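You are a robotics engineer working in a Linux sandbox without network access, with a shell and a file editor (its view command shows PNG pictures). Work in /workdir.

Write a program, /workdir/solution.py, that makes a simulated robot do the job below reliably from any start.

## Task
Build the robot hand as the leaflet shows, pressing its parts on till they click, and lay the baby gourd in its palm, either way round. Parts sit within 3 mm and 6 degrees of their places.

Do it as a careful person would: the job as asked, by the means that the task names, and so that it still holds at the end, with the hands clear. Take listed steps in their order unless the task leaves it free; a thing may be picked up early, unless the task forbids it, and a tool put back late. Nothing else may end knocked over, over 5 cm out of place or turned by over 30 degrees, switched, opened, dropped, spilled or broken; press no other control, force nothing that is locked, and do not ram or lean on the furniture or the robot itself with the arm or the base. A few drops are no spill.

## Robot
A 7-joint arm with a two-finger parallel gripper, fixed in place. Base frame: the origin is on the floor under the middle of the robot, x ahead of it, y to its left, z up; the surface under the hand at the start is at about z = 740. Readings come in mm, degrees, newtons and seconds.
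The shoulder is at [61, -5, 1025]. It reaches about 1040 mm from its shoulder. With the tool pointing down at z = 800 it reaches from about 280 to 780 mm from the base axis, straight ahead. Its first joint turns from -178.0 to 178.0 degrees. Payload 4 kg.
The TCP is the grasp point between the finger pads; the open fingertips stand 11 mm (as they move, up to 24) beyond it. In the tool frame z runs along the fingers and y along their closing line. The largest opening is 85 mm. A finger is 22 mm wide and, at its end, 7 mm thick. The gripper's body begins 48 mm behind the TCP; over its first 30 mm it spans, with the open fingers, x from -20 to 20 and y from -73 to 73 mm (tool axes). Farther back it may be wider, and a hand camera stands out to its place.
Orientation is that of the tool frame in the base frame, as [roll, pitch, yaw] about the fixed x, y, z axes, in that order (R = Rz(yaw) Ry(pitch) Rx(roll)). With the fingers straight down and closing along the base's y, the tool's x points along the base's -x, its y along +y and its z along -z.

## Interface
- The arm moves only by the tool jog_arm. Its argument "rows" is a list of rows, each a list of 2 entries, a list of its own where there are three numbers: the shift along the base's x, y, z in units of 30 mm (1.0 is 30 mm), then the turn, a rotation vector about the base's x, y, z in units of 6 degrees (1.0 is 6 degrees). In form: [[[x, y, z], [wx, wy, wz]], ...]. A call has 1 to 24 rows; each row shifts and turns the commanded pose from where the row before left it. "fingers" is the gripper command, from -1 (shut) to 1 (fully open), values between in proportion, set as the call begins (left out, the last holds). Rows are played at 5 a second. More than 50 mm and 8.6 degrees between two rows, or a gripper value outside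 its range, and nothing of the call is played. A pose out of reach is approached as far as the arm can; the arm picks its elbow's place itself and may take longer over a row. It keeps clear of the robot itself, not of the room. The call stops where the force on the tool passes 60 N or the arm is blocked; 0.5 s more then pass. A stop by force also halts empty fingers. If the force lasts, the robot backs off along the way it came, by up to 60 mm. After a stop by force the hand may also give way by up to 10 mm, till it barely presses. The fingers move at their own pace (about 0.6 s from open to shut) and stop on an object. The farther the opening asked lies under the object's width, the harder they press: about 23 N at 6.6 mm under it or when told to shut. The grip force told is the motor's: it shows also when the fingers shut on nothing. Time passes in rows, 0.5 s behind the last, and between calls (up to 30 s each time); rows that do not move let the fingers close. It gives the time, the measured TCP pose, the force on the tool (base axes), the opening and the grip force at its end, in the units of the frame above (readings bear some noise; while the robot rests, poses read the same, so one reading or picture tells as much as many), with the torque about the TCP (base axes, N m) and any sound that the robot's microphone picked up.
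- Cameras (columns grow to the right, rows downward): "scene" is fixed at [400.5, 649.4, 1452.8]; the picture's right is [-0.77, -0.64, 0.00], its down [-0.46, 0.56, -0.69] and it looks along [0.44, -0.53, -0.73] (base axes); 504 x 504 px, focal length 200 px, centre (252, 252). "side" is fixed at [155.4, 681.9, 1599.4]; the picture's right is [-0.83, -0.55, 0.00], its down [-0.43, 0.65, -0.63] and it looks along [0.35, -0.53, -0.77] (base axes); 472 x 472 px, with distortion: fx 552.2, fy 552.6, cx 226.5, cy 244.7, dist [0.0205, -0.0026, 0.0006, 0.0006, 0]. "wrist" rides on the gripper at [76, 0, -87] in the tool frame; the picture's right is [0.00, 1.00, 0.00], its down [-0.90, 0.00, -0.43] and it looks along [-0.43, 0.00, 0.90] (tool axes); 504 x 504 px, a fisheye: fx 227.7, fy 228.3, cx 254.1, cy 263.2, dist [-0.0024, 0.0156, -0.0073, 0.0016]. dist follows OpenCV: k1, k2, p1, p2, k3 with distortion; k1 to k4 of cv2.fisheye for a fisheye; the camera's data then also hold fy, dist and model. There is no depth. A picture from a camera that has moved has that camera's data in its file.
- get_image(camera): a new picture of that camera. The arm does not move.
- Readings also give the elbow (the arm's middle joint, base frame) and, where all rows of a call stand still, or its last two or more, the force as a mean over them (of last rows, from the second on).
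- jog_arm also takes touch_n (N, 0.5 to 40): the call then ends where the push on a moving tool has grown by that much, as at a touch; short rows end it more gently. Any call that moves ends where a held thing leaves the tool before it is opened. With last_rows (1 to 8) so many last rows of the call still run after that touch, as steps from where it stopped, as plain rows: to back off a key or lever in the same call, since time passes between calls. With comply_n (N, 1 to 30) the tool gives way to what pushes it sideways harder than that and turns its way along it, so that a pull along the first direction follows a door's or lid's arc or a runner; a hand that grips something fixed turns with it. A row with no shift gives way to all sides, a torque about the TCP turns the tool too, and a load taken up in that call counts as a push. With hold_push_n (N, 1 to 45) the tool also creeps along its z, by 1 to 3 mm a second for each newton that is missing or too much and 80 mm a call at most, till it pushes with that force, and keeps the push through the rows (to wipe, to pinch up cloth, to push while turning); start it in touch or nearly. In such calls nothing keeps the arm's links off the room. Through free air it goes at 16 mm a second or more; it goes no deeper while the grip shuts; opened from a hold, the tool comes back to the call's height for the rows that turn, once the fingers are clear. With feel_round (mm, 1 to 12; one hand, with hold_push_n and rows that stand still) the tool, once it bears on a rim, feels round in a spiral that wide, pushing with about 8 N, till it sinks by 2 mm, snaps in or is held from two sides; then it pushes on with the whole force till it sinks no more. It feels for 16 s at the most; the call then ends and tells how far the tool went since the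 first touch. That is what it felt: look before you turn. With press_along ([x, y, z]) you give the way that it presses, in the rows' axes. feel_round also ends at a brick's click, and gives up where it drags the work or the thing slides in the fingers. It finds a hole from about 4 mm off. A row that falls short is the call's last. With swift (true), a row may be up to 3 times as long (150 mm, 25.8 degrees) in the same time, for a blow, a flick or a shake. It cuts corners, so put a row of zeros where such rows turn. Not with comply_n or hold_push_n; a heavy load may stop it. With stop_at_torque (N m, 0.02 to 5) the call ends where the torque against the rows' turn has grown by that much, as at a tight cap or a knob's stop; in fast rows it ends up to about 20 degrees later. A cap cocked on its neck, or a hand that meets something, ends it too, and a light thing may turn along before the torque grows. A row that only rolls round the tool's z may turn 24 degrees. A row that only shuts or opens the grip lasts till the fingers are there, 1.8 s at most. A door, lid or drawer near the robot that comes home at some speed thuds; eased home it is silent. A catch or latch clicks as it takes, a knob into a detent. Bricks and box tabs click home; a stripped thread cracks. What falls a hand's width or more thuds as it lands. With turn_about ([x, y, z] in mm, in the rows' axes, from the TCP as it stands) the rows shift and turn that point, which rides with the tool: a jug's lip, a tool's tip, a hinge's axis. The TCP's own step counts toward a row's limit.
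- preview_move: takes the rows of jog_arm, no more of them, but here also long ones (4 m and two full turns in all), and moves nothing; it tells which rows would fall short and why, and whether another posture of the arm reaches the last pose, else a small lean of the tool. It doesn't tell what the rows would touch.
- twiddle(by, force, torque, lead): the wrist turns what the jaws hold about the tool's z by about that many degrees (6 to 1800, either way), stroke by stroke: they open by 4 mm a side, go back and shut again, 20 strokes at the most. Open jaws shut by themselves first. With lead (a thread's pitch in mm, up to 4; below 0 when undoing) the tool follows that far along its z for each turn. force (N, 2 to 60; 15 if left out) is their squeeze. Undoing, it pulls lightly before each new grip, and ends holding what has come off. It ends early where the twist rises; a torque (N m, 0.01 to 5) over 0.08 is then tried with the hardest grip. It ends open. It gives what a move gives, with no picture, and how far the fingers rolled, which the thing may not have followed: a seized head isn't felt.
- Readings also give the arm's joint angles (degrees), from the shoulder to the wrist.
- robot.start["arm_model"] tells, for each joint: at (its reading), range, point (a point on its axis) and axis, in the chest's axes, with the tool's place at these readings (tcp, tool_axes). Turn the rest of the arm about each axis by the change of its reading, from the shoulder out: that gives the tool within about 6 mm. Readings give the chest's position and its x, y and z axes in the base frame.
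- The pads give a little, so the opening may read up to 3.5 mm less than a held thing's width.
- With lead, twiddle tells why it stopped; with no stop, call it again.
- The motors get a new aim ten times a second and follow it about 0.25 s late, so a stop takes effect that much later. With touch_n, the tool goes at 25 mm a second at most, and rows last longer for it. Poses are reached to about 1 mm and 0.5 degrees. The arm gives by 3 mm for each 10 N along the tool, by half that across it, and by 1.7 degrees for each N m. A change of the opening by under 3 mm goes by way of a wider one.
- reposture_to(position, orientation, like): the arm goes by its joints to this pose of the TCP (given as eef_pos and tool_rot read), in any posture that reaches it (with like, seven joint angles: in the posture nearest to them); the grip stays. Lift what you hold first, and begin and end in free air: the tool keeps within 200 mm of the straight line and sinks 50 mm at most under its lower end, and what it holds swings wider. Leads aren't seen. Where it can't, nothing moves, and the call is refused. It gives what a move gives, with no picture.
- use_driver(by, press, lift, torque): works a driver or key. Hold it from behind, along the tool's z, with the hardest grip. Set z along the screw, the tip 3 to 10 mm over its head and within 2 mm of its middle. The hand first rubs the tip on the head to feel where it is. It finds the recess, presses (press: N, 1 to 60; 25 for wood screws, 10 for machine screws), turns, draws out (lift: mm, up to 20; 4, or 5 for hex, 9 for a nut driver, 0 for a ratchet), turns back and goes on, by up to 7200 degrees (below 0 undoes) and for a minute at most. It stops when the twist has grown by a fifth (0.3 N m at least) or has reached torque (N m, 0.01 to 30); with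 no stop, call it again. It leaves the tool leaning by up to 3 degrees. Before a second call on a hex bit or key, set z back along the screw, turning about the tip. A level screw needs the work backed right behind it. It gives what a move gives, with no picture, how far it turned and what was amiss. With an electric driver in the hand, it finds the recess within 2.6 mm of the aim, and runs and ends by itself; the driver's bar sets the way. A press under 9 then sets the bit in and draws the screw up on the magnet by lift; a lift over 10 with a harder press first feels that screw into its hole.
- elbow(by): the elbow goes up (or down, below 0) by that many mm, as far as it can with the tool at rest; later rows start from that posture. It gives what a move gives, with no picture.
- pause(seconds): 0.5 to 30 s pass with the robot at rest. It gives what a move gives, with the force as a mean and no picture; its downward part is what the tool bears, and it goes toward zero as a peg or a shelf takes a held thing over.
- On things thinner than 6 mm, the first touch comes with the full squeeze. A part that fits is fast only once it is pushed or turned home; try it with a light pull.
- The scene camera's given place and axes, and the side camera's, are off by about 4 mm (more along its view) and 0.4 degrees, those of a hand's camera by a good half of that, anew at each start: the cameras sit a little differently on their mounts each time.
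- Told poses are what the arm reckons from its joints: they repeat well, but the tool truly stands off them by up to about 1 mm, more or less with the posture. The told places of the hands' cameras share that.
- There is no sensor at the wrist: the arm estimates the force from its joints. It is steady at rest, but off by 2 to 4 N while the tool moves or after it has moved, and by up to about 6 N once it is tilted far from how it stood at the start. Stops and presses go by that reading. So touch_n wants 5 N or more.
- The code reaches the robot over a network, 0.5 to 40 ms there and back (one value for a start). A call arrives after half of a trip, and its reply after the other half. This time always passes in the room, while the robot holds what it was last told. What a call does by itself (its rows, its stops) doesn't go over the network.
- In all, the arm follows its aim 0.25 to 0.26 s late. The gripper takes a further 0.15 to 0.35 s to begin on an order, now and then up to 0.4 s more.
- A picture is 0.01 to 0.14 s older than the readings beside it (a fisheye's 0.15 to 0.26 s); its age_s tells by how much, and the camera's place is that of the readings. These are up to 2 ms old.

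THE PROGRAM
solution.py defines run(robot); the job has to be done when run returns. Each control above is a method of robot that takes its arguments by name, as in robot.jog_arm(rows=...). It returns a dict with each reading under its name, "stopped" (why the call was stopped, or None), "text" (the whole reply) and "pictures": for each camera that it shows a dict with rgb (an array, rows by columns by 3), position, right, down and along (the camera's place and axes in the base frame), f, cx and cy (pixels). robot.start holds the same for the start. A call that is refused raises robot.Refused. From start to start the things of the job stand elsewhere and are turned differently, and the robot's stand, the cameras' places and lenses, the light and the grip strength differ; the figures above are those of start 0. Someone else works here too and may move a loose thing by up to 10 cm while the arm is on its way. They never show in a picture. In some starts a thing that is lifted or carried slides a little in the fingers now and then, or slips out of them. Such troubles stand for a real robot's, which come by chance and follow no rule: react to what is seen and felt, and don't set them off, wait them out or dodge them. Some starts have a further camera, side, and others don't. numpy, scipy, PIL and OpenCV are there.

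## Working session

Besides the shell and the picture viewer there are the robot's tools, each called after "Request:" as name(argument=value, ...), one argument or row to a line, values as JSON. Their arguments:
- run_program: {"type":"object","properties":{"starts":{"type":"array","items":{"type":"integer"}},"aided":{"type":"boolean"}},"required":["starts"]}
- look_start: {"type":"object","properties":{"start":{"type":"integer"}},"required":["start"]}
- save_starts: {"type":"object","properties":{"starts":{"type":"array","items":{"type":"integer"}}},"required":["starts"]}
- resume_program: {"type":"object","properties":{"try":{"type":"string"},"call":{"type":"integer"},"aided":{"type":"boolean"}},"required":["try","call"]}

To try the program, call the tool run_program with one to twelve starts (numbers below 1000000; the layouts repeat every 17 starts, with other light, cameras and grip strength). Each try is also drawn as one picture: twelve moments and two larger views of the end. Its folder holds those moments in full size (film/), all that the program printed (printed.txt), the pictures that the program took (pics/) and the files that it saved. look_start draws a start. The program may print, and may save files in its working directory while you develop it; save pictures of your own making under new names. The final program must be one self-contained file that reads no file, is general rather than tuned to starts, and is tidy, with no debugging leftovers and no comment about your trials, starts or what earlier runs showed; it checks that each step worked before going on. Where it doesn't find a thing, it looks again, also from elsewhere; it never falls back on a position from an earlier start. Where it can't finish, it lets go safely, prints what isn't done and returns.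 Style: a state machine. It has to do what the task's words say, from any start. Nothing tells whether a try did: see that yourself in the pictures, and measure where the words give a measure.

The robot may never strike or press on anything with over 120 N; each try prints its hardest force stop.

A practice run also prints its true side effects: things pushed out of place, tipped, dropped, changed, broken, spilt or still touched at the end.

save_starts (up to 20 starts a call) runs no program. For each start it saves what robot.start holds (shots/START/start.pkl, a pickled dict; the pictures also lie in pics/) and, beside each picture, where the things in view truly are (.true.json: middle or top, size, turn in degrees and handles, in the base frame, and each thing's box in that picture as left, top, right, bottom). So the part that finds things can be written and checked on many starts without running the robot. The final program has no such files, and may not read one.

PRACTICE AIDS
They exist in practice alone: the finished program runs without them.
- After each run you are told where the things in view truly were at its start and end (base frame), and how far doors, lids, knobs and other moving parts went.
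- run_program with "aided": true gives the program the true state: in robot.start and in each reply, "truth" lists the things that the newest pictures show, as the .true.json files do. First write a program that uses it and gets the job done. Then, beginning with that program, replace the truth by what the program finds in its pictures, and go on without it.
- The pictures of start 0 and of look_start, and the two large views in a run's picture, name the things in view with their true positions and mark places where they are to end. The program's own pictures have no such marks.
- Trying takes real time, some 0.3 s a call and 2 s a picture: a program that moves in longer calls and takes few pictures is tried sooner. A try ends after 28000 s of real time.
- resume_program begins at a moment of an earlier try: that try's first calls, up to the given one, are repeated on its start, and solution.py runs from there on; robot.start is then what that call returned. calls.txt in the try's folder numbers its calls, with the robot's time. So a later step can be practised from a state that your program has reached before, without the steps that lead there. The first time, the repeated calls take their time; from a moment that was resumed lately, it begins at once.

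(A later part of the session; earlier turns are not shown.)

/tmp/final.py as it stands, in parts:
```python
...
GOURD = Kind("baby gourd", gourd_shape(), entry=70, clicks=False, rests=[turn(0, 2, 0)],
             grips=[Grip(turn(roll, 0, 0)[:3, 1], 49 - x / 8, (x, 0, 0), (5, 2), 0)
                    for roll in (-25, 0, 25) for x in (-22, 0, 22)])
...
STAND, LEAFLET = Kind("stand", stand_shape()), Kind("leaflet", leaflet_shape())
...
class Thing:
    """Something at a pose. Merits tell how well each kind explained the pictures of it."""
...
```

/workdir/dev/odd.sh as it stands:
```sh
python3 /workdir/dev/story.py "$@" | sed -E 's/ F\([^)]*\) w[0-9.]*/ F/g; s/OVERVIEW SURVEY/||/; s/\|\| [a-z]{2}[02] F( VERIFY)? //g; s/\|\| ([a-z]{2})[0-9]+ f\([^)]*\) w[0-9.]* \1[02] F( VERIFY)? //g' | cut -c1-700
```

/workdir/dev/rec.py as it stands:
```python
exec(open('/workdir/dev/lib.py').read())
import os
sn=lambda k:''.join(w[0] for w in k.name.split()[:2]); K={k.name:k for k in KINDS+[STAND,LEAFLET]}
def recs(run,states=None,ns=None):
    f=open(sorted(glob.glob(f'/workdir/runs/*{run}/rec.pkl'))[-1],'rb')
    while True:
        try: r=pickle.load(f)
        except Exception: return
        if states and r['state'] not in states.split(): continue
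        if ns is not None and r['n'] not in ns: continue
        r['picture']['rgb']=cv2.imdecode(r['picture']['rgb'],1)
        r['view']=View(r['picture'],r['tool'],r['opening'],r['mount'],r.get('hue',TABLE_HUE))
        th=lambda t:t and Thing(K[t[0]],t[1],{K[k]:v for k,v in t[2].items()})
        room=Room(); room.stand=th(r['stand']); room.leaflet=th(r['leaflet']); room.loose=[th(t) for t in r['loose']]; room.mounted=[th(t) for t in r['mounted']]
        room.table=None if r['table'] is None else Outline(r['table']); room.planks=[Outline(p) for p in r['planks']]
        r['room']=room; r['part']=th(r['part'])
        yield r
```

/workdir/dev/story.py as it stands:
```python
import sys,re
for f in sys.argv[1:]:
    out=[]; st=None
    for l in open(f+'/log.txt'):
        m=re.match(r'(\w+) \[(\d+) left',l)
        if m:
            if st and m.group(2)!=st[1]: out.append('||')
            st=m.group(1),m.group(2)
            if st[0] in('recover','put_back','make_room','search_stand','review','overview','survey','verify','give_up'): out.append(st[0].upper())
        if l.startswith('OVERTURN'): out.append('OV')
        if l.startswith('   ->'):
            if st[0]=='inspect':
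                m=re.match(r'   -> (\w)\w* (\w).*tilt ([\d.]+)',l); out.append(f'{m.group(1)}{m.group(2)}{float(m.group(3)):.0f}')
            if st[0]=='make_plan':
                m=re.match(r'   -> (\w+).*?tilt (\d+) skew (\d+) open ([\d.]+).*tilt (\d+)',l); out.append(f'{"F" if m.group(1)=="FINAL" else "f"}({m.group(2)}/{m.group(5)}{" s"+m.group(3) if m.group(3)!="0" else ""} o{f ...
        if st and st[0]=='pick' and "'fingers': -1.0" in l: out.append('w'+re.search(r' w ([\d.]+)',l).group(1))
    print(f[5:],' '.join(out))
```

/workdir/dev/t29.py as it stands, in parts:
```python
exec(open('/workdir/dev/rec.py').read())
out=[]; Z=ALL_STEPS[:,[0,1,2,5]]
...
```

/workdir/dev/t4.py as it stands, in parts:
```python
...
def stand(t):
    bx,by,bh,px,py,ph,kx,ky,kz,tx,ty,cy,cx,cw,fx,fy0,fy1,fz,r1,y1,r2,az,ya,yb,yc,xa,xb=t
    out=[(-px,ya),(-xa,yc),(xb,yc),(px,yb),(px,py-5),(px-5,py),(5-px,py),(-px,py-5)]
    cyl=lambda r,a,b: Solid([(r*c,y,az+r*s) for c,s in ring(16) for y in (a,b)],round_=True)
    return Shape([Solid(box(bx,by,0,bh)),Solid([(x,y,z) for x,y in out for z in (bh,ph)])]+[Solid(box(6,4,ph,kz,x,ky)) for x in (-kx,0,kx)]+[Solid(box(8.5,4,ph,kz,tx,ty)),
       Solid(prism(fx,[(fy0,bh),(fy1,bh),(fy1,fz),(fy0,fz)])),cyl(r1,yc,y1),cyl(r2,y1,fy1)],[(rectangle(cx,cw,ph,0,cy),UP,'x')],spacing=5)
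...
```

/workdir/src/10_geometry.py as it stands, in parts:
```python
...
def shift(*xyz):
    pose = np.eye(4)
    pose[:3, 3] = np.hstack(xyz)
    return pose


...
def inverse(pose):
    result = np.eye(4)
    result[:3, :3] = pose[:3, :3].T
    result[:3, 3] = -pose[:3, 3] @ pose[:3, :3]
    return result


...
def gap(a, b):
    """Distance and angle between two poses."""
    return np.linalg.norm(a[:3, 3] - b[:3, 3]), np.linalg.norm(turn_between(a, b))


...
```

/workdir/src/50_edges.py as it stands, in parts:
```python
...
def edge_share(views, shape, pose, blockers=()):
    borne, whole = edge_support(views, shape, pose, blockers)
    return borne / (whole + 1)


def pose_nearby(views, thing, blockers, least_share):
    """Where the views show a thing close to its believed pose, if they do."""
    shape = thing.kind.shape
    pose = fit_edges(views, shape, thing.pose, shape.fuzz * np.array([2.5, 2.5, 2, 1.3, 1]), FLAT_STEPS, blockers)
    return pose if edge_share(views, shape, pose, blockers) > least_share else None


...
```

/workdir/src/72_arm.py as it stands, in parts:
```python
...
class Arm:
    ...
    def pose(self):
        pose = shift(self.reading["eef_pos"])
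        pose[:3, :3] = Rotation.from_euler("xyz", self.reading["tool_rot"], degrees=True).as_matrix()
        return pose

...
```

Request:
run_program(
  starts=[51003,51009,900082,900097,900008,900083,900024,900025,900077],
)

```text
start 51003: the program ran to its end; ended at 1198 s after 678 calls; force stops 0; side effects: none; picture: runs/050_start51003/film.png
truly, at the start (base frame, mm): robot hand stand middle [469.0, 7.0, 772.0], turned -89.0 degrees; palm pad middle [407.0, -327.0, 760.0], turned -93.0 degrees; baby gourd middle [314.0, -257.0, 763.0], turned 75.0 degrees; driver board middle [309.0, 29.0, 748.0], turned -41.0 degrees; palm cover middle [517.0, -344.0, 758.0], turned 149.0 degrees; finger motor middle [678.0, 334.0, 756.0], turned -9.0 degrees; finger lower link middle [592.0, 55.0, 756.0], turned -10.0 degrees; finger upper link middle [285.0, 323.0, 755.0], turned 178.0 degrees; finger tip middle [360.0, 228.0, 765.0], turned 22.0 degrees; finger motor middle [468.0, 428.0, 765.0], turned -93.0 degrees; finger lower link middle [595.0, 207.0, 752.0], turned -1.0 degrees; finger upper link middle [602.0, 422.0, 752.0], turned -158.0 degrees; finger tip middle [630.0, 162.0, 756.0], turned 99.0 degrees; finger motor middle [303.0, -75.0, 756.0], turned -110.0 degrees; finger lower link middle [627.0, -59.0, 756.0], turned 60.0 degrees; finger upper link middle [573.0, 153.0, 760.0], turned 38.0 degrees
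truly, at the end (base frame, mm): robot hand stand middle [469.0, 7.0, 772.0], turned -89.0 degrees; palm pad middle [491.0, 7.0, 807.0], turned 91.0 degrees; baby gourd middle [492.0, -4.0, 835.0], turned -90.0 degrees; driver board middle [491.0, 7.0, 779.0], turned -89.0 degrees; palm cover middle [491.0, 7.0, 797.0], turned 91.0 degrees; finger motor middle [539.0, 7.0, 808.0], turned -89.0 degrees; finger lower link middle [541.0, 51.0, 833.0], turned -90.0 degrees; finger upper link middle [540.0, 51.0, 857.0], turned -89.0 degrees; finger tip middle [537.0, -37.0, 881.0], turned -89.0 degrees; finger motor middle [540.0, -37.0, 808.0], turned -89.0 degrees; finger lower link middle [542.0, -36.0, 833.0], turned -89.0 degrees; finger upper link middle [541.0, -37.0, 857.0], turned -89.0 degrees; finger tip middle [536.0, 51.0, 881.0], turned -89.0 degrees; finger motor middle [539.0, 51.0, 808.0], turned -90.0 degrees; finger lower link middle [541.0, 8.0, 833.0], turned -89.0 degrees; finger upper link middle [541.0, 8.0, 857.0], turned -89.0 degrees
Setback: stopped in row 12: the held thing left the tool; the commanded pose is now the measured one
Setback: stopped in row 7: the held thing left the tool; the commanded pose is now the measured one
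The hand is built and holds the gourd.
left 0 real 1351 cpu 94

start 51009: the program ran to its end; ended at 1137 s after 629 calls; force stops 0; side effects: none; picture: runs/050_start51009/film.png
truly, at the start (base frame, mm): robot hand stand middle [664.0, -47.0, 772.0], turned 1.0 degrees; palm pad middle [495.0, -454.0, 757.0], turned -1.0 degrees; baby gourd middle [548.0, -266.0, 772.0], turned -90.0 degrees; driver board middle [469.0, -103.0, 748.0], turned -116.0 degrees; palm cover middle [458.0, -248.0, 749.0], turned -44.0 degrees; finger motor middle [819.0, 240.0, 756.0], turned -82.0 degrees; finger lower link middle [615.0, 289.0, 765.0], turned -148.0 degrees; finger upper link middle [580.0, 184.0, 764.0], turned 116.0 degrees; finger tip middle [803.0, 96.0, 756.0], turned -163.0 degrees; finger motor middle [429.0, 246.0, 752.0], turned -22.0 degrees; finger lower link middle [461.0, -20.0, 756.0], turned -173.0 degrees; finger upper link middle [468.0, 177.0, 764.0], turned -121.0 degrees; finger tip middle [457.0, 32.0, 756.0], turned -49.0 degrees; finger motor middle [632.0, 128.0, 765.0], turned -178.0 degrees; finger lower link middle [512.0, 335.0, 765.0], turned 41.0 degrees; finger upper link middle [750.0, 201.0, 755.0], turned 98.0 degrees
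truly, at the end (base frame, mm): robot hand stand middle [664.0, -46.0, 772.0], turned 1.0 degrees; palm pad middle [664.0, -24.0, 807.0], turned 1.0 degrees; baby gourd middle [652.0, -24.0, 834.0], turned -180.0 degrees; driver board middle [664.0, -25.0, 779.0], turned -179.0 degrees; palm cover middle [664.0, -25.0, 797.0], turned 1.0 degrees; finger motor middle [663.0, 23.0, 808.0], turned -179.0 degrees; finger lower link middle [663.0, 25.0, 833.0], turned 1.0 degrees; finger upper link middle [619.0, 24.0, 857.0], turned 1.0 degrees; finger tip middle [663.0, 20.0, 881.0], turned 1.0 degrees; finger motor middle [707.0, 24.0, 808.0], turned -178.0 degrees; finger lower link middle [619.0, 25.0, 833.0], turned 1.0 degrees; finger upper link middle [707.0, 26.0, 857.0], turned 1.0 degrees; finger tip middle [619.0, 20.0, 881.0], turned 1.0 degrees; finger motor middle [619.0, 23.0, 808.0], turned 1.0 degrees; finger lower link middle [707.0, 26.0, 833.0], turned 1.0 degrees; finger upper link middle [663.0, 25.0, 857.0], turned 1.0 degrees
The hand is built and holds the gourd.
left 0 real 1304 cpu 101

start 900082: the program ran to its end; ended at 1040 s after 599 calls; force stops 0; side effects: none; picture: runs/050_start900082/film.png
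truly, at the start (base frame, mm): robot hand stand middle [514.0, 60.0, 772.0], turned -91.0 degrees; palm pad middle [423.0, -465.0, 751.0], turned 159.0 degrees; baby gourd middle [448.0, -166.0, 772.0], turned -90.0 degrees; driver board middle [554.0, -135.0, 757.0], turned -32.0 degrees; palm cover middle [354.0, -60.0, 749.0], turned 107.0 degrees; finger motor middle [491.0, 505.0, 756.0], turned -151.0 degrees; finger lower link middle [487.0, 187.0, 765.0], turned -142.0 degrees; finger upper link middle [362.0, 276.0, 755.0], turned -76.0 degrees; finger tip middle [643.0, 271.0, 756.0], turned 94.0 degrees; finger motor middle [350.0, 57.0, 756.0], turned 139.0 degrees; finger lower link middle [769.0, 341.0, 756.0], turned -15.0 degrees; finger upper link middle [342.0, 109.0, 755.0], turned -8.0 degrees; finger tip middle [548.0, 313.0, 765.0], turned -91.0 degrees; finger motor middle [711.0, -74.0, 756.0], turned -149.0 degrees; finger lower link middle [348.0, 389.0, 756.0], turned 68.0 degrees; finger upper link middle [361.0, 183.0, 755.0], turned -175.0 degrees
truly, at the end (base frame, mm): robot hand stand middle [514.0, 60.0, 772.0], turned -91.0 degrees; palm pad middle [536.0, 59.0, 807.0], turned -91.0 degrees; baby gourd middle [536.0, 71.0, 835.0], turned 89.0 degrees; driver board middle [536.0, 59.0, 779.0], turned 89.0 degrees; palm cover middle [536.0, 59.0, 797.0], turned -92.0 degrees; finger motor middle [583.0, 14.0, 808.0], turned 88.0 degrees; finger lower link middle [587.0, 102.0, 833.0], turned -91.0 degrees; finger upper link middle [585.0, 14.0, 857.0], turned -91.0 degrees; finger tip middle [582.0, 102.0, 881.0], turned -91.0 degrees; finger motor middle [584.0, 58.0, 808.0], turned 89.0 degrees; finger lower link middle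 [586.0, 58.0, 833.0], turned -92.0 degrees; finger upper link middle [586.0, 58.0, 857.0], turned -91.0 degrees; finger tip middle [581.0, 58.0, 881.0], turned -91.0 degrees; finger motor middle [585.0, 102.0, 808.0], turned -91.0 degrees; finger lower link middle [585.0, 14.0, 833.0], turned -91.0 degrees; finger upper link middle [586.0, 102.0, 857.0], turned -91.0 degrees
The hand is built and holds the gourd.
left 0 real 1195 cpu 77

start 900097: the program ran to its end; ended at 1116 s after 625 calls; force stops 0; side effects: none; picture: runs/050_start900097/film.png
truly, at the start (base frame, mm): robot hand stand middle [568.0, -100.0, 772.0], turned -90.0 degrees; palm pad middle [433.0, -475.0, 757.0], turned -117.0 degrees; baby gourd middle [388.0, -328.0, 763.0], turned -132.0 degrees; driver board middle [719.0, -133.0, 748.0], turned 78.0 degrees; palm cover middle [628.0, -273.0, 758.0], turned -84.0 degrees; finger motor middle [657.0, 35.0, 765.0], turned -42.0 degrees; finger lower link middle [642.0, 303.0, 765.0], turned -118.0 degrees; finger upper link middle [661.0, 393.0, 755.0], turned -153.0 degrees; finger tip middle [494.0, 356.0, 756.0], turned -26.0 degrees; finger motor middle [417.0, 182.0, 756.0], turned 57.0 degrees; finger lower link middle [402.0, -155.0, 756.0], turned -150.0 degrees; finger upper link middle [414.0, -54.0, 755.0], turned -154.0 degrees; finger tip middle [705.0, -31.0, 756.0], turned -61.0 degrees; finger motor middle [499.0, 92.0, 765.0], turned -159.0 degrees; finger lower link middle [735.0, 100.0, 756.0], turned 110.0 degrees; finger upper link middle [415.0, 94.0, 755.0], turned 44.0 degrees
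truly, at the end (base frame, mm): robot hand stand middle [568.0, -100.0, 772.0], turned -90.0 degrees; palm pad middle [590.0, -100.0, 807.0], turned 90.0 degrees; baby gourd middle [589.0, -90.0, 835.0], turned 90.0 degrees; driver board middle [590.0, -100.0, 779.0], turned 90.0 degrees; palm cover middle [590.0, -100.0, 797.0], turned 90.0 degrees; finger motor middle [638.0, -56.0, 808.0], turned -90.0 degrees; finger lower link middle [640.0, -144.0, 833.0], turned -90.0 degrees; finger upper link middle [639.0, -144.0, 857.0], turned -90.0 degrees; finger tip middle [635.0, -144.0, 881.0], turned -90.0 degrees; finger motor middle [638.0, -144.0, 808.0], turned 90.0 degrees; finger lower link middle [640.0, -100.0, 833.0], turned -90.0 degrees; finger upper link middle [640.0, -56.0, 857.0], turned -90.0 degrees; finger tip middle [635.0, -56.0, 881.0], turned -90.0 degrees; finger motor middle [638.0, -100.0, 808.0], turned 90.0 degrees; finger lower link middle [640.0, -56.0, 833.0], turned -90.0 degrees; finger upper link middle [639.0, -100.0, 857.0], turned -90.0 degrees
The hand is built and holds the gourd.
left 0 real 1197 cpu 91

start 900008: the program ran to its end; ended at 1215 s after 660 calls; force stops 0; side effects: none; picture: runs/050_start900008/film.png
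truly, at the start (base frame, mm): robot hand stand middle [519.0, -66.0, 772.0], turned -89.0 degrees; palm pad middle [570.0, -473.0, 760.0], turned 2.0 degrees; baby gourd middle [683.0, -119.0, 763.0], turned -67.0 degrees; driver board middle [367.0, -418.0, 748.0], turned 170.0 degrees; palm cover middle [348.0, -254.0, 749.0], turned -100.0 degrees; finger motor middle [686.0, 116.0, 756.0], turned -170.0 degrees; finger lower link middle [496.0, 295.0, 765.0], turned -96.0 degrees; finger upper link middle [557.0, 31.0, 752.0], turned 105.0 degrees; finger tip middle [680.0, 228.0, 756.0], turned 175.0 degrees; finger motor middle [551.0, 406.0, 752.0], turned -102.0 degrees; finger lower link middle [363.0, 101.0, 756.0], turned 131.0 degrees; finger upper link middle [548.0, 460.0, 755.0], turned -56.0 degrees; finger tip middle [361.0, 202.0, 756.0], turned 114.0 degrees; finger motor middle [356.0, 322.0, 756.0], turned 175.0 degrees; finger lower link middle [422.0, 371.0, 765.0], turned 121.0 degrees; finger upper link middle [545.0, 152.0, 764.0], turned 38.0 degrees
truly, at the end (base frame, mm): robot hand stand middle [519.0, -66.0, 772.0], turned -89.0 degrees; palm pad middle [541.0, -65.0, 807.0], turned -89.0 degrees; baby gourd middle [542.0, -76.0, 834.0], turned -90.0 degrees; driver board middle [541.0, -66.0, 779.0], turned -89.0 degrees; palm cover middle [541.0, -66.0, 797.0], turned 91.0 degrees; finger motor middle [588.0, -21.0, 808.0], turned 91.0 degrees; finger lower link middle [591.0, -65.0, 833.0], turned -89.0 degrees; finger upper link middle [591.0, -109.0, 857.0], turned -89.0 degrees; finger tip middle [585.0, -21.0, 881.0], turned -89.0 degrees; finger motor middle [589.0, -109.0, 808.0], turned -89.0 degrees; finger lower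 link middle [590.0, -21.0, 833.0], turned -89.0 degrees; finger upper link middle [590.0, -65.0, 857.0], turned -89.0 degrees; finger tip middle [586.0, -109.0, 881.0], turned -90.0 degrees; finger motor middle [589.0, -65.0, 808.0], turned 91.0 degrees; finger lower link middle [591.0, -109.0, 833.0], turned -89.0 degrees; finger upper link middle [590.0, -21.0, 857.0], turned -89.0 degrees
Setback: stopped in row 12: the held thing left the tool; the commanded pose is now the measured one
The hand is built and holds the gourd.
left 0 real 1480 cpu 113

start 900083: the program ran to its end; ended at 1296 s after 723 calls; force stops 0; side effects: none; picture: runs/050_start900083/film.png
truly, at the start (base frame, mm): robot hand stand middle [594.0, -18.0, 772.0], turned -89.0 degrees; palm pad middle [835.0, -360.0, 751.0], turned -19.0 degrees; baby gourd middle [548.0, -216.0, 772.0], turned -90.0 degrees; driver board middle [730.0, -299.0, 757.0], turned -30.0 degrees; palm cover middle [531.0, -477.0, 749.0], turned 97.0 degrees; finger motor middle [759.0, 253.0, 756.0], turned -86.0 degrees; finger lower link middle [464.0, 47.0, 756.0], turned 120.0 degrees; finger upper link middle [831.0, 172.0, 755.0], turned 105.0 degrees; finger tip middle [734.0, 31.0, 756.0], turned 63.0 degrees; finger motor middle [552.0, 178.0, 765.0], turned 6.0 degrees; finger lower link middle [551.0, 224.0, 765.0], turned 105.0 degrees; finger upper link middle [572.0, 308.0, 764.0], turned 43.0 degrees; finger tip middle [536.0, 425.0, 760.0], turned 106.0 degrees; finger motor middle [785.0, 64.0, 756.0], turned 61.0 degrees; finger lower link middle [766.0, -222.0, 756.0], turned 45.0 degrees; finger upper link middle [713.0, 220.0, 753.0], turned 59.0 degrees
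truly, at the end (base frame, mm): robot hand stand middle [594.0, -18.0, 772.0], turned -89.0 degrees; palm pad middle [616.0, -18.0, 807.0], turned -89.0 degrees; baby gourd middle [616.0, -6.0, 835.0], turned 91.0 degrees; driver board middle [616.0, -18.0, 779.0], turned -89.0 degrees; palm cover middle [616.0, -18.0, 797.0], turned -89.0 degrees; finger motor middle [665.0, -61.0, 808.0], turned -89.0 degrees; finger lower link middle [667.0, -61.0, 833.0], turned -89.0 degrees; finger upper link middle [665.0, 27.0, 857.0], turned -89.0 degrees; finger tip middle [661.0, 27.0, 881.0], turned -90.0 degrees; finger motor middle [664.0, -17.0, 808.0], turned -89.0 degrees; finger lower link middle [666.0, 27.0, 833.0], turned -89.0 degrees; finger upper link middle [666.0, -17.0, 857.0], turned -89.0 degrees; finger tip middle [662.0, -61.0, 881.0], turned -89.0 degrees; finger motor middle [664.0, 27.0, 808.0], turned 91.0 degrees; finger lower link middle [666.0, -17.0, 833.0], turned -90.0 degrees; finger upper link middle [666.0, -61.0, 857.0], turned -90.0 degrees
The hand is built and holds the gourd.
left 0 real 1480 cpu 124

start 900024: the program ran to its end; ended at 1547 s after 889 calls; force stops 0; side effects: none; picture: runs/050_start900024/film.png
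truly, at the start (base frame, mm): robot hand stand middle [563.0, -54.0, 772.0], turned -88.0 degrees; palm pad middle [602.0, -219.0, 760.0], turned 168.0 degrees; baby gourd middle [395.0, -191.0, 763.0], turned 102.0 degrees; driver board middle [693.0, -464.0, 753.0], turned 96.0 degrees; palm cover middle [415.0, -481.0, 749.0], turned -69.0 degrees; finger motor middle [752.0, 312.0, 756.0], turned -89.0 degrees; finger lower link middle [608.0, 417.0, 756.0], turned -64.0 degrees; finger upper link middle [709.0, 264.0, 751.0], turned -74.0 degrees; finger tip middle [430.0, 137.0, 756.0], turned -132.0 degrees; finger motor middle [511.0, 312.0, 765.0], turned -94.0 degrees; finger lower link middle [417.0, 220.0, 756.0], turned -74.0 degrees; finger upper link middle [416.0, 327.0, 755.0], turned 131.0 degrees; finger tip middle [734.0, 233.0, 756.0], turned 4.0 degrees; finger motor middle [517.0, 73.0, 765.0], turned 158.0 degrees; finger lower link middle [414.0, -49.0, 756.0], turned 77.0 degrees; finger upper link middle [667.0, 108.0, 764.0], turned -34.0 degrees
truly, at the end (base frame, mm): robot hand stand middle [563.0, -54.0, 772.0], turned -88.0 degrees; palm pad middle [584.0, -53.0, 807.0], turned -88.0 degrees; baby gourd middle [585.0, -63.0, 835.0], turned -88.0 degrees; driver board middle [585.0, -53.0, 779.0], turned 92.0 degrees; palm cover middle [585.0, -53.0, 797.0], turned 92.0 degrees; finger motor middle [633.0, -52.0, 808.0], turned -88.0 degrees; finger lower link middle [636.0, -95.0, 833.0], turned -89.0 degrees; finger upper link middle [635.0, -95.0, 857.0], turned -89.0 degrees; finger tip middle [629.0, -52.0, 881.0], turned -88.0 degrees; finger motor middle [634.0, -96.0, 808.0], turned -89.0 degrees; finger lower link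 middle [635.0, -51.0, 833.0], turned -88.0 degrees; finger upper link middle [633.0, -8.0, 857.0], turned -89.0 degrees; finger tip middle [631.0, -96.0, 881.0], turned -90.0 degrees; finger motor middle [631.0, -8.0, 808.0], turned 91.0 degrees; finger lower link middle [633.0, -8.0, 833.0], turned -88.0 degrees; finger upper link middle [634.0, -52.0, 857.0], turned -88.0 degrees
Setback: stopped in row 7: the held thing left the tool; the commanded pose is now the measured one
Setback: stopped in row 12: the held thing left the tool; the commanded pose is now the measured one
Setback: stopped in row 11: the held thing left the tool; the commanded pose is now the measured one
Setback: the fingers met something on their way into the hand
The hand is built and holds the gourd.
left 0 real 1765 cpu 143

start 900025: the program ran to its end; ended at 1257 s after 678 calls; force stops 0; side effects: none; picture: runs/050_start900025/film.png
truly, at the start (base frame, mm): robot hand stand middle [519.0, -66.0, 772.0], turned -89.0 degrees; palm pad middle [570.0, -473.0, 760.0], turned 2.0 degrees; baby gourd middle [683.0, -119.0, 763.0], turned -67.0 degrees; driver board middle [367.0, -418.0, 748.0], turned 170.0 degrees; palm cover middle [348.0, -254.0, 749.0], turned -100.0 degrees; finger motor middle [686.0, 116.0, 756.0], turned -170.0 degrees; finger lower link middle [496.0, 295.0, 765.0], turned -96.0 degrees; finger upper link middle [557.0, 31.0, 752.0], turned 105.0 degrees; finger tip middle [680.0, 228.0, 756.0], turned 175.0 degrees; finger motor middle [551.0, 406.0, 752.0], turned -102.0 degrees; finger lower link middle [363.0, 101.0, 756.0], turned 131.0 degrees; finger upper link middle [548.0, 460.0, 755.0], turned -56.0 degrees; finger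 tip middle [361.0, 202.0, 756.0], turned 114.0 degrees; finger motor middle [356.0, 322.0, 756.0], turned 175.0 degrees; finger lower link middle [422.0, 371.0, 765.0], turned 121.0 degrees; finger upper link middle [545.0, 152.0, 764.0], turned 38.0 degrees
truly, at the end (base frame, mm): robot hand stand middle [519.0, -66.0, 772.0], turned -89.0 degrees; palm pad middle [541.0, -65.0, 807.0], turned -89.0 degrees; baby gourd middle [541.0, -77.0, 834.0], turned -90.0 degrees; driver board middle [541.0, -66.0, 779.0], turned -89.0 degrees; palm cover middle [541.0, -66.0, 797.0], turned 91.0 degrees; finger motor middle [588.0, -21.0, 808.0], turned 91.0 degrees; finger lower link middle [591.0, -65.0, 833.0], turned -89.0 degrees; finger upper link middle [591.0, -109.0, 857.0], turned -90.0 degrees; finger tip middle [585.0, -21.0, 881.0], turned -89.0 degrees; finger motor middle [589.0, -109.0, 808.0], turned -89.0 degrees; finger lower link middle [590.0, -21.0, 833.0], turned -89.0 degrees; finger upper link middle [590.0, -65.0, 857.0], turned -89.0 degrees; finger tip middle [586.0, -109.0, 881.0], turned -89.0 degrees; finger motor middle [589.0, -65.0, 808.0], turned 91.0 degrees; finger lower link middle [591.0, -109.0, 833.0], turned -90.0 degrees; finger upper link middle [590.0, -21.0, 857.0], turned -89.0 degrees
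The hand is built and holds the gourd.
left 0 real 1417 cpu 120

start 900077: the program ran to its end; ended at 1129 s after 649 calls; force stops 0; side effects: none; picture: runs/050_start900077/film.png
truly, at the start (base frame, mm): robot hand stand middle [307.0, 380.0, 772.0], turned -51.0 degrees; palm pad middle [457.0, 322.0, 760.0], turned 175.0 degrees; baby gourd middle [409.0, 118.0, 763.0], turned -40.0 degrees; driver board middle [523.0, 445.0, 748.0], turned 43.0 degrees; palm cover middle [688.0, 52.0, 749.0], turned -27.0 degrees; finger motor middle [-61.0, 557.0, 756.0], turned 11.0 degrees; finger lower link middle [120.0, 541.0, 765.0], turned 123.0 degrees; finger upper link middle [12.0, 478.0, 755.0], turned -16.0 degrees; finger tip middle [12.0, 587.0, 765.0], turned -173.0 degrees; finger motor middle [347.0, 525.0, 756.0], turned 18.0 degrees; finger lower link middle [302.0, 677.0, 756.0], turned 156.0 degrees; finger upper link middle [265.0, 798.0, 755.0], turned -91.0 degrees; finger tip middle [146.0, 651.0, 765.0], turned 143.0 degrees; finger motor middle [-18.0, 678.0, 760.0], turned -168.0 degrees; finger lower link middle [193.0, 481.0, 765.0], turned -60.0 degrees; finger upper link middle [112.0, 394.0, 755.0], turned 54.0 degrees
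truly, at the end (base frame, mm): robot hand stand middle [307.0, 380.0, 772.0], turned -51.0 degrees; palm pad middle [325.0, 394.0, 807.0], turned 129.0 degrees; baby gourd middle [318.0, 402.0, 835.0], turned 129.0 degrees; driver board middle [324.0, 394.0, 779.0], turned -51.0 degrees; palm cover middle [324.0, 394.0, 797.0], turned 129.0 degrees; finger motor middle [389.0, 390.0, 808.0], turned -51.0 degrees; finger lower link middle [391.0, 391.0, 833.0], turned -51.0 degrees; finger upper link middle [363.0, 425.0, 857.0], turned -52.0 degrees; finger tip middle [387.0, 388.0, 881.0], turned -51.0 degrees; finger motor middle [334.0, 458.0, 808.0], turned -51.0 degrees; finger lower link middle [363.0, 426.0, 833.0], turned -51.0 degrees; finger upper link middle [390.0, 391.0, 857.0], turned -51.0 degrees; finger tip middle [359.0, 422.0, 881.0], turned -51.0 degrees; finger motor middle [362.0, 424.0, 808.0], turned 129.0 degrees; finger lower link middle [335.0, 460.0, 833.0], turned -51.0 degrees; finger upper link middle [335.0, 459.0, 857.0], turned -51.0 degrees
The hand is built and holds the gourd.
left 0 real 1255 cpu 93
```

```bash
cd /workdir && cat src/*.py > solution.py && cp solution.py dev/final_050.py && export OMP_NUM_THREADS=1 OPENBLAS_NUM_THREADS=1 && bash dev/odd.sh runs/050_start* | cut -c1-420; awk '/^firm_up/,/^inspect/' runs/050_start900024/log.txt | sed 's/ J \[[^]]*\]//' | cut -c1-210 | head -40; grep 'heard' runs/050_start900024/log.txt | sed 's/.*heard://' | tr '\n' '|'
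```

```text
050_start51003 RECOVER pc0 pc0 F PUT_BACK fl0 F RECOVER fu88 f(2/0 o39) w24.8 fu0 F ||
050_start51009 || bg3 F VERIFY ||
050_start900008 || fl3 F RECOVER SURVEY fl0 F PUT_BACK fu0 F || fu89 f(1/0 s14 o39) w23.6 fu89 f(49/42 o39) w23.2 fu0 F ||
050_start900024 || db13 f(27/40 o32) w0.0 db0 db0 f(30/30 o32) w18.2 db0 F RECOVER SEARCH_STAND fu0 f(0/0 o38) w24.1 fu0 F RECOVER SEARCH_STAND fu0 F || fu108 f(2/6 s14 o54) w24.1 fu109 f(59/50 o38) w24.1 RECOVER SURVEY fu90 f(49/42 s28 o47) w23.1 fu0 F || RECOVER bg3 F VERIFY ||
050_start900025 PUT_BACK tm0 F OVERVIEW PUT_BACK fl0 F || fu89 f(2/0 s14 o39) w24.0 fu88 f(48/42 o39) w23.5 fu0 F || bg1 F VERIFY f(32/12 o60) w45.6 bg4 F VERIFY ||
050_start900077 ft116 f(13/30 o39) fm26 f(6/30 o38) w24.4 fm0 F ||
050_start900082 || bg3 F VERIFY ||
050_start900083 || fl0 fl0 F || bg3 F VERIFY ||
050_start900097 || bg6 F VERIFY F VERIFY ||
firm_up [1 left] t=1309.4 real=1513 cpu=130
      #762 1  1310.5 [632.1, -95.1, 948.4] [179.0, 0.4, 1.1] F [-0.6, 0.9, -0.7] w 36.0
      #763 5 {'fingers': 0.04} 1312.3 [632.0, -95.1, 948.5] [179.0, 0.4, 1.1] F [-0.7, 0.8, -0.3] w 43.9
      #764 9  1314.7 [507.5, -32.7, 893.2] [179.8, -30.0, 1.7] F [1.0, 1.1, 0.2] w 43.9
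      #765 13 {'touch_n': 9} 1317.8 [508.2, -32.6, 841.9] [-179.6, -29.9, 1.4] F [0.3, 0.6, 0.0] w 43.9
      #766 5 {'fingers': -1.0} 1319.9 [508.1, -32.6, 842.2] [-179.6, -30.0, 1.4] F [0.3, 0.6, 0.3] w 30.0
      #767 3  1321.0 [508.1, -32.7, 842.1] [-179.5, -30.1, 1.4] F [0.5, 0.6, 2.2] w 30.0
      #768 3  1322.1 [508.1, -32.7, 842.0] [-179.5, -30.2, 1.4] F [-1.0, 0.4, 6.2] w 30.0
      #769 3  1323.2 [508.0, -32.7, 841.9] [-179.5, -30.3, 1.4] F [-1.6, 0.2, 8.2] w 30.0
      #770 3  1324.3 [508.0, -32.7, 841.9] [-179.6, -30.4, 1.4] F [-2.3, 0.4, 10.4] w 30.0
      #771 2  1325.2 [508.1, -32.7, 842.0] [-179.5, -30.1, 1.4] F [0.4, 0.6, 2.8] w 30.0
      #772 5 {'fingers': 0.04} 1327.1 [507.7, -32.6, 840.6] [-179.5, -30.1, 1.3] F [0.9, 0.7, -0.3] w 43.9
      #773 7  1329.0 [507.8, -32.5, 890.6] [-179.5, -30.1, 1.4] F [0.1, 0.4, -0.6] w 43.9
      #774 2  1330.4 [507.7, -33.4, 941.0] [-179.6, -30.1, 1.4] F [-0.2, 1.4, -1.5] w 43.9
      #775 5 {'fingers': 0.08} 1331.9 [508.0, -33.3, 941.1] [-179.6, -30.1, 1.4] F [-0.3, 1.4, -1.3] w 45.9
      #776 9  1334.2 [608.5, -96.7, 893.1] [180.0, -30.0, 1.7] F [-0.3, -1.5, 2.9] w 45.9
      #777 13 {'touch_n': 9} 1336.0 [607.1, -95.3, 873.0] [-180.0, -29.8, 1.8] F [-2.8, 1.3, 0.1] w 46.5 stopped in row 7: the force on the tool changed by as much as was asked; the commanded pos
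recover [1 left] t=1336.0 real=1546 cpu=131
      #778 7  1338.0 [608.3, -95.7, 913.3] [179.9, -30.0, 1.7] F [0.6, -0.4, -0.7] w 45.9
choose [1 left] t=1338.0 real=1549 cpu=131
firm_up [1 left] t=1338.0 real=1549 cpu=131
      #779 1  1339.1 [608.8, -96.2, 944.3] [179.9, -30.0, 1.7] F [0.9, 1.8, -1.0] w 45.9
      #780 5 {'fingers': 0.04} 1340.6 [608.2, -96.0, 943.5] [-180.0, -30.0, 1.7] F [0.9, 1.5, 0.1] w 43.9
      #781 9  1342.9 [507.7, -33.3, 893.0] [-180.0, -30.0, 1.7] F [-0.2, 0.9, 0.8] w 43.9
      #782 13 {'touch_n': 9} 1346.0 [508.0, -33.2, 842.3] [180.0, -29.9, 1.2] F [0.7, 1.5, 0.6] w 43.9
      #783 5 {'fingers': -1.0} 1348.0 [508.1, -33.2, 842.5] [180.0, -29.9, 1.2] F [0.6, 1.2, 0.4] w 30.0
      #784 3  1349.0 [508.0, -33.2, 842.4] [180.0, -30.1, 1.2] F [-0.6, 1.0, 4.7] w 30.0
      #785 3  1350.2 [507.9, -33.2, 842.3] [180.0, -30.1, 1.2] F [-1.4, 1.1, 6.8] w 30.0
      #786 3  1351.2 [507.9, -33.2, 842.3] [-180.0, -30.2, 1.3] F [-1.8, 1.1, 8.7] w 30.0
      #787 3  1352.3 [507.9, -33.2, 842.3] [-180.0, -30.3, 1.3] F [-2.5, 1.3, 10.7] w 30.0
      #788 2  1353.3 [508.0, -33.2, 842.3] [180.0, -30.1, 1.2] F [-0.5, 1.2, 5.0] w 30.0
      #789 5 {'fingers': 0.04} 1355.6 [508.0, -33.1, 842.5] [180.0, -29.9, 1.2] F [1.2, 1.6, 0.6] w 43.9
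      #790 7  1357.5 [508.4, -33.0, 890.7] [180.0, -29.9, 1.2] F [-0.3, 0.3, -0.3] w 43.9
      #791 2  1358.8 [507.5, -33.3, 940.9] [-180.0, -30.0, 1.3] F [0.6, 1.4, -0.5] w 43.9
      #792 5 {'fingers': 0.08} 1360.3 [507.7, -33.3, 940.8] [-180.0, -30.0, 1.3] F [0.2, 1.0, -0.2] w 45.9
      #793 9  1362.7 [608.7, -97.1, 893.1] [-179.9, -30.0, 1.6] F [0.7, -1.7, 2.4] w 45.9
      #794 13 {'touch_n': 9} 1365.8 [608.7, -95.2, 841.5] [-179.9, -29.9, 1.6] F [0.8, 0.7, 0.6] w 45.9
      #795 3  1366.9 [608.7, -95.9, 843.5] [179.5, -30.0, 1.4] F [0.5, -0.1, -0.2] w 45.9
      #796 5 {'fingers': -1.0} 1369.0 [608.7, -95.9, 843.5] [179.5, -30.0, 1.4] F [0.4, 0.0, -0.2] w 24.1
      #797 3  1370.1 [608.6, -95.8, 843.9] [179.5, -30.1, 1.4] F [0.0, 0.1, 2.4] w 24.1 heard: snap, snap
 snap stopped in row 3: it sank and bears again, or is held from two sides; the commanded pose i| snap stopped in row 3: it sank and bears again, or is held from two sides; the commanded pose i| snap stopped in row 3: it sank and bears again, or is held from two sides; the commanded pose i| snap stopped in row 3: it sank and bears again, or is held from two sides; the commanded pose i| snap stopped in row 3: it sank and bears again, or is held from two sides; the commanded pose i| snap stopped in row 3: it sank and bears again, or is held from two sides; the commanded pose i| snap, pop stopped in row 3: it sank and bears again, or is held from two sides; the commanded pose i| snap stopped in row 3: it sank and bears again, or is held from two sides; the commanded pose i| snap stopped in row 3: it sank and bears again, or is held from two sides; the commanded pose i| snap stopped in row 3: it sank and bears again, or is held from two sides; the commanded pose i| snap| snap stopped in row 3: it sank and bears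 again, or is held from two sides; the commanded pose i| snap stopped in row 3: it sank and bears again, or is held from two sides; the commanded pose i| snap stopped in row 3: it sank and bears again, or is held from two sides; the commanded pose i| snap| snap stopped in row 3: it sank and bears again, or is held from two sides; the commanded pose i| snap stopped in row 3: it sank and bears again, or is held from two sides; the commanded pose i| snap stopped in row 3: it sank and bears again, or is held from two sides; the commanded pose i| pop, pop, pop, pop| snap, snap| snap| snap| snap|
```

```bash
cd /workdir && export OMP_NUM_THREADS=1 OPENBLAS_NUM_THREADS=1 && grep -B9 -A2 'pop, pop, pop' runs/050_start900024/log.txt | sed 's/ J \[[^]]*\]//' | cut -c1-190; cat > dev/t32.py <<'E'
exec(open('/workdir/dev/rec.py').read())
for run in ('050_start900025','050_start900097'):
    rs=[r for r in recs(run,'verify') if r['part'].kind is GOURD]
    for i in range(0,len(rs),3):
        r=rs[i]; vs=[q['view'] for q in rs[i:i+3]]; t=r['part']; p=pose_nearby(vs,t,r['room'].mounted,0.1)
        print(run,(inverse(t.pose)@p)[:3,3],np.array(gap(p,t.pose)),round(edge_share(vs,t.kind.shape,p,r['room'].mounted),2))
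out=[]
for d in sorted(glob.glob('/workdir/runs/050_start*')):
    for r in recs(os.path.basename(d),'present'):
        room=r['room']; t=r['part']; t.pose=r['tool']@r['held']; bl=room.mounted+[t]
        p=pose_nearby([r['view']],room.stand,bl,-1); neg=Thing(STAND,room.stand.pose@shift(20,14,0)); q=pose_nearby([r['view']],neg,bl,-1)
        out.append([int(d.split('start')[1]),edge_share([r['view']],STAND.shape,p,bl),*gap(p,room.stand.pose),edge_share([r['view']],STAND.shape,q,bl)])
out=np.array(out); print(np.percentile(out[:,1:],[0,5,50,95,100],axis=0)); print(out[np.argsort(out[:,1])[:4]])
E
python3 dev/t32.py; grep -h 'slip' runs/050_start900025/log.txt | tr -d '\n' | sed 's/   -> slip//g'
```

```text
      #754 5 {'fingers': -1.0} 1296.1 [734.7, 233.2, 769.4] [179.8, 0.0, 95.3] F [1.7, 0.6, 1.6] w 24.1
      #755 3  1297.2 [733.9, 232.7, 803.6] [179.8, 0.0, 95.3] F [1.0, 1.4, -0.9] w 24.1
present [2 left] t=1297.2 real=1493 cpu=130
      #756 19  1301.6 [631.9, -95.9, 922.4] [179.8, -0.3, 1.7] F [0.1, 0.6, -0.4] w 24.1
      #757 pic 215
   -> slip [0.9 0. ]
press [2 left] t=1301.6 real=1501 cpu=130
      #758 5 {'touch_n': 9} 1303.3 [631.3, -95.3, 904.6] [-179.7, -0.1, 1.2] F [0.3, 0.3, 0.9] w 24.1
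      #759 3 {'hold_push_n': 14} 1305.8 [631.7, -95.2, 894.3] [179.0, 0.3, 1.2] F [-0.2, 0.7, 0.7] w 24.1 the tool went since the first touch: [0.2, 0.2, -0.7] heard: snap stopped in row 3: 
      #760 5 {'fingers': -0.15} 1307.7 [632.1, -95.2, 893.9] [179.0, 0.4, 1.2] F [0.0, 1.4, 0.9] w 36.0 heard: pop, pop, pop, pop
      #761 6  1309.4 [632.3, -94.7, 939.3] [179.0, 0.3, 1.2] F [-1.0, 0.8, -0.3] w 36.0
push_home [2 left] t=1309.4 real=1513 cpu=130
050_start900025 [ 2.47  1.49 -0.76] [2.98 0.2 ] 0.68
050_start900025 [ 0.36 -0.64  0.01] [0.74 0.56] 0.76
050_start900097 [5.09 1.94 0.18] [5.45 0.03] 0.74
050_start900097 [-0.41  0.76  0.05] [0.86 0.15] 0.79
[[0.34 0.03 0.   0.09]
 [0.43 0.09 0.01 0.11]
 [0.59 0.51 0.1  0.18]
 [0.8  1.22 0.44 0.3 ]
 [0.85 1.42 0.79 0.34]]
[[900025.        0.34      0.77      0.04      0.16]
 [ 51009.        0.38      0.42      0.12      0.1 ]
 [900025.        0.39      0.7       0.49      0.18]
 [900083.        0.39      0.13      0.53      0.13]]
 [0.5 0.1] [0.3 0. ] [0.4 0.1] [6.4 0.5] [0.4 0.2] [0.1 0.1] [0.2 0.3] [0.8 0.2] [0.3 0.2] [0.4 0.4] [0.4 0.4] [0.4 0. ] [13.2  9.5] [0.9 0.1] [0.5 0.1] [0.9 0.2] [0.7 0.2] [0.4 0.4] [0.2 0. ] [0.1 0. ] [0.2 0. ] [0.4 0. ] [0.8 0.1] [0.4 0.1]
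```

```bash
cd /workdir && cat src/*.py > solution.py && cmp solution.py dev/final_050.py && python3 -m pyflakes solution.py 2>&1 | head; awk 'length>120' solution.py | wc -l; grep -n "open(\|pickle\|truth\|imwrite" solution.py; wc -l solution.py
```

```text
python3.13: No module named pyflakes
0
2248 solution.py
```

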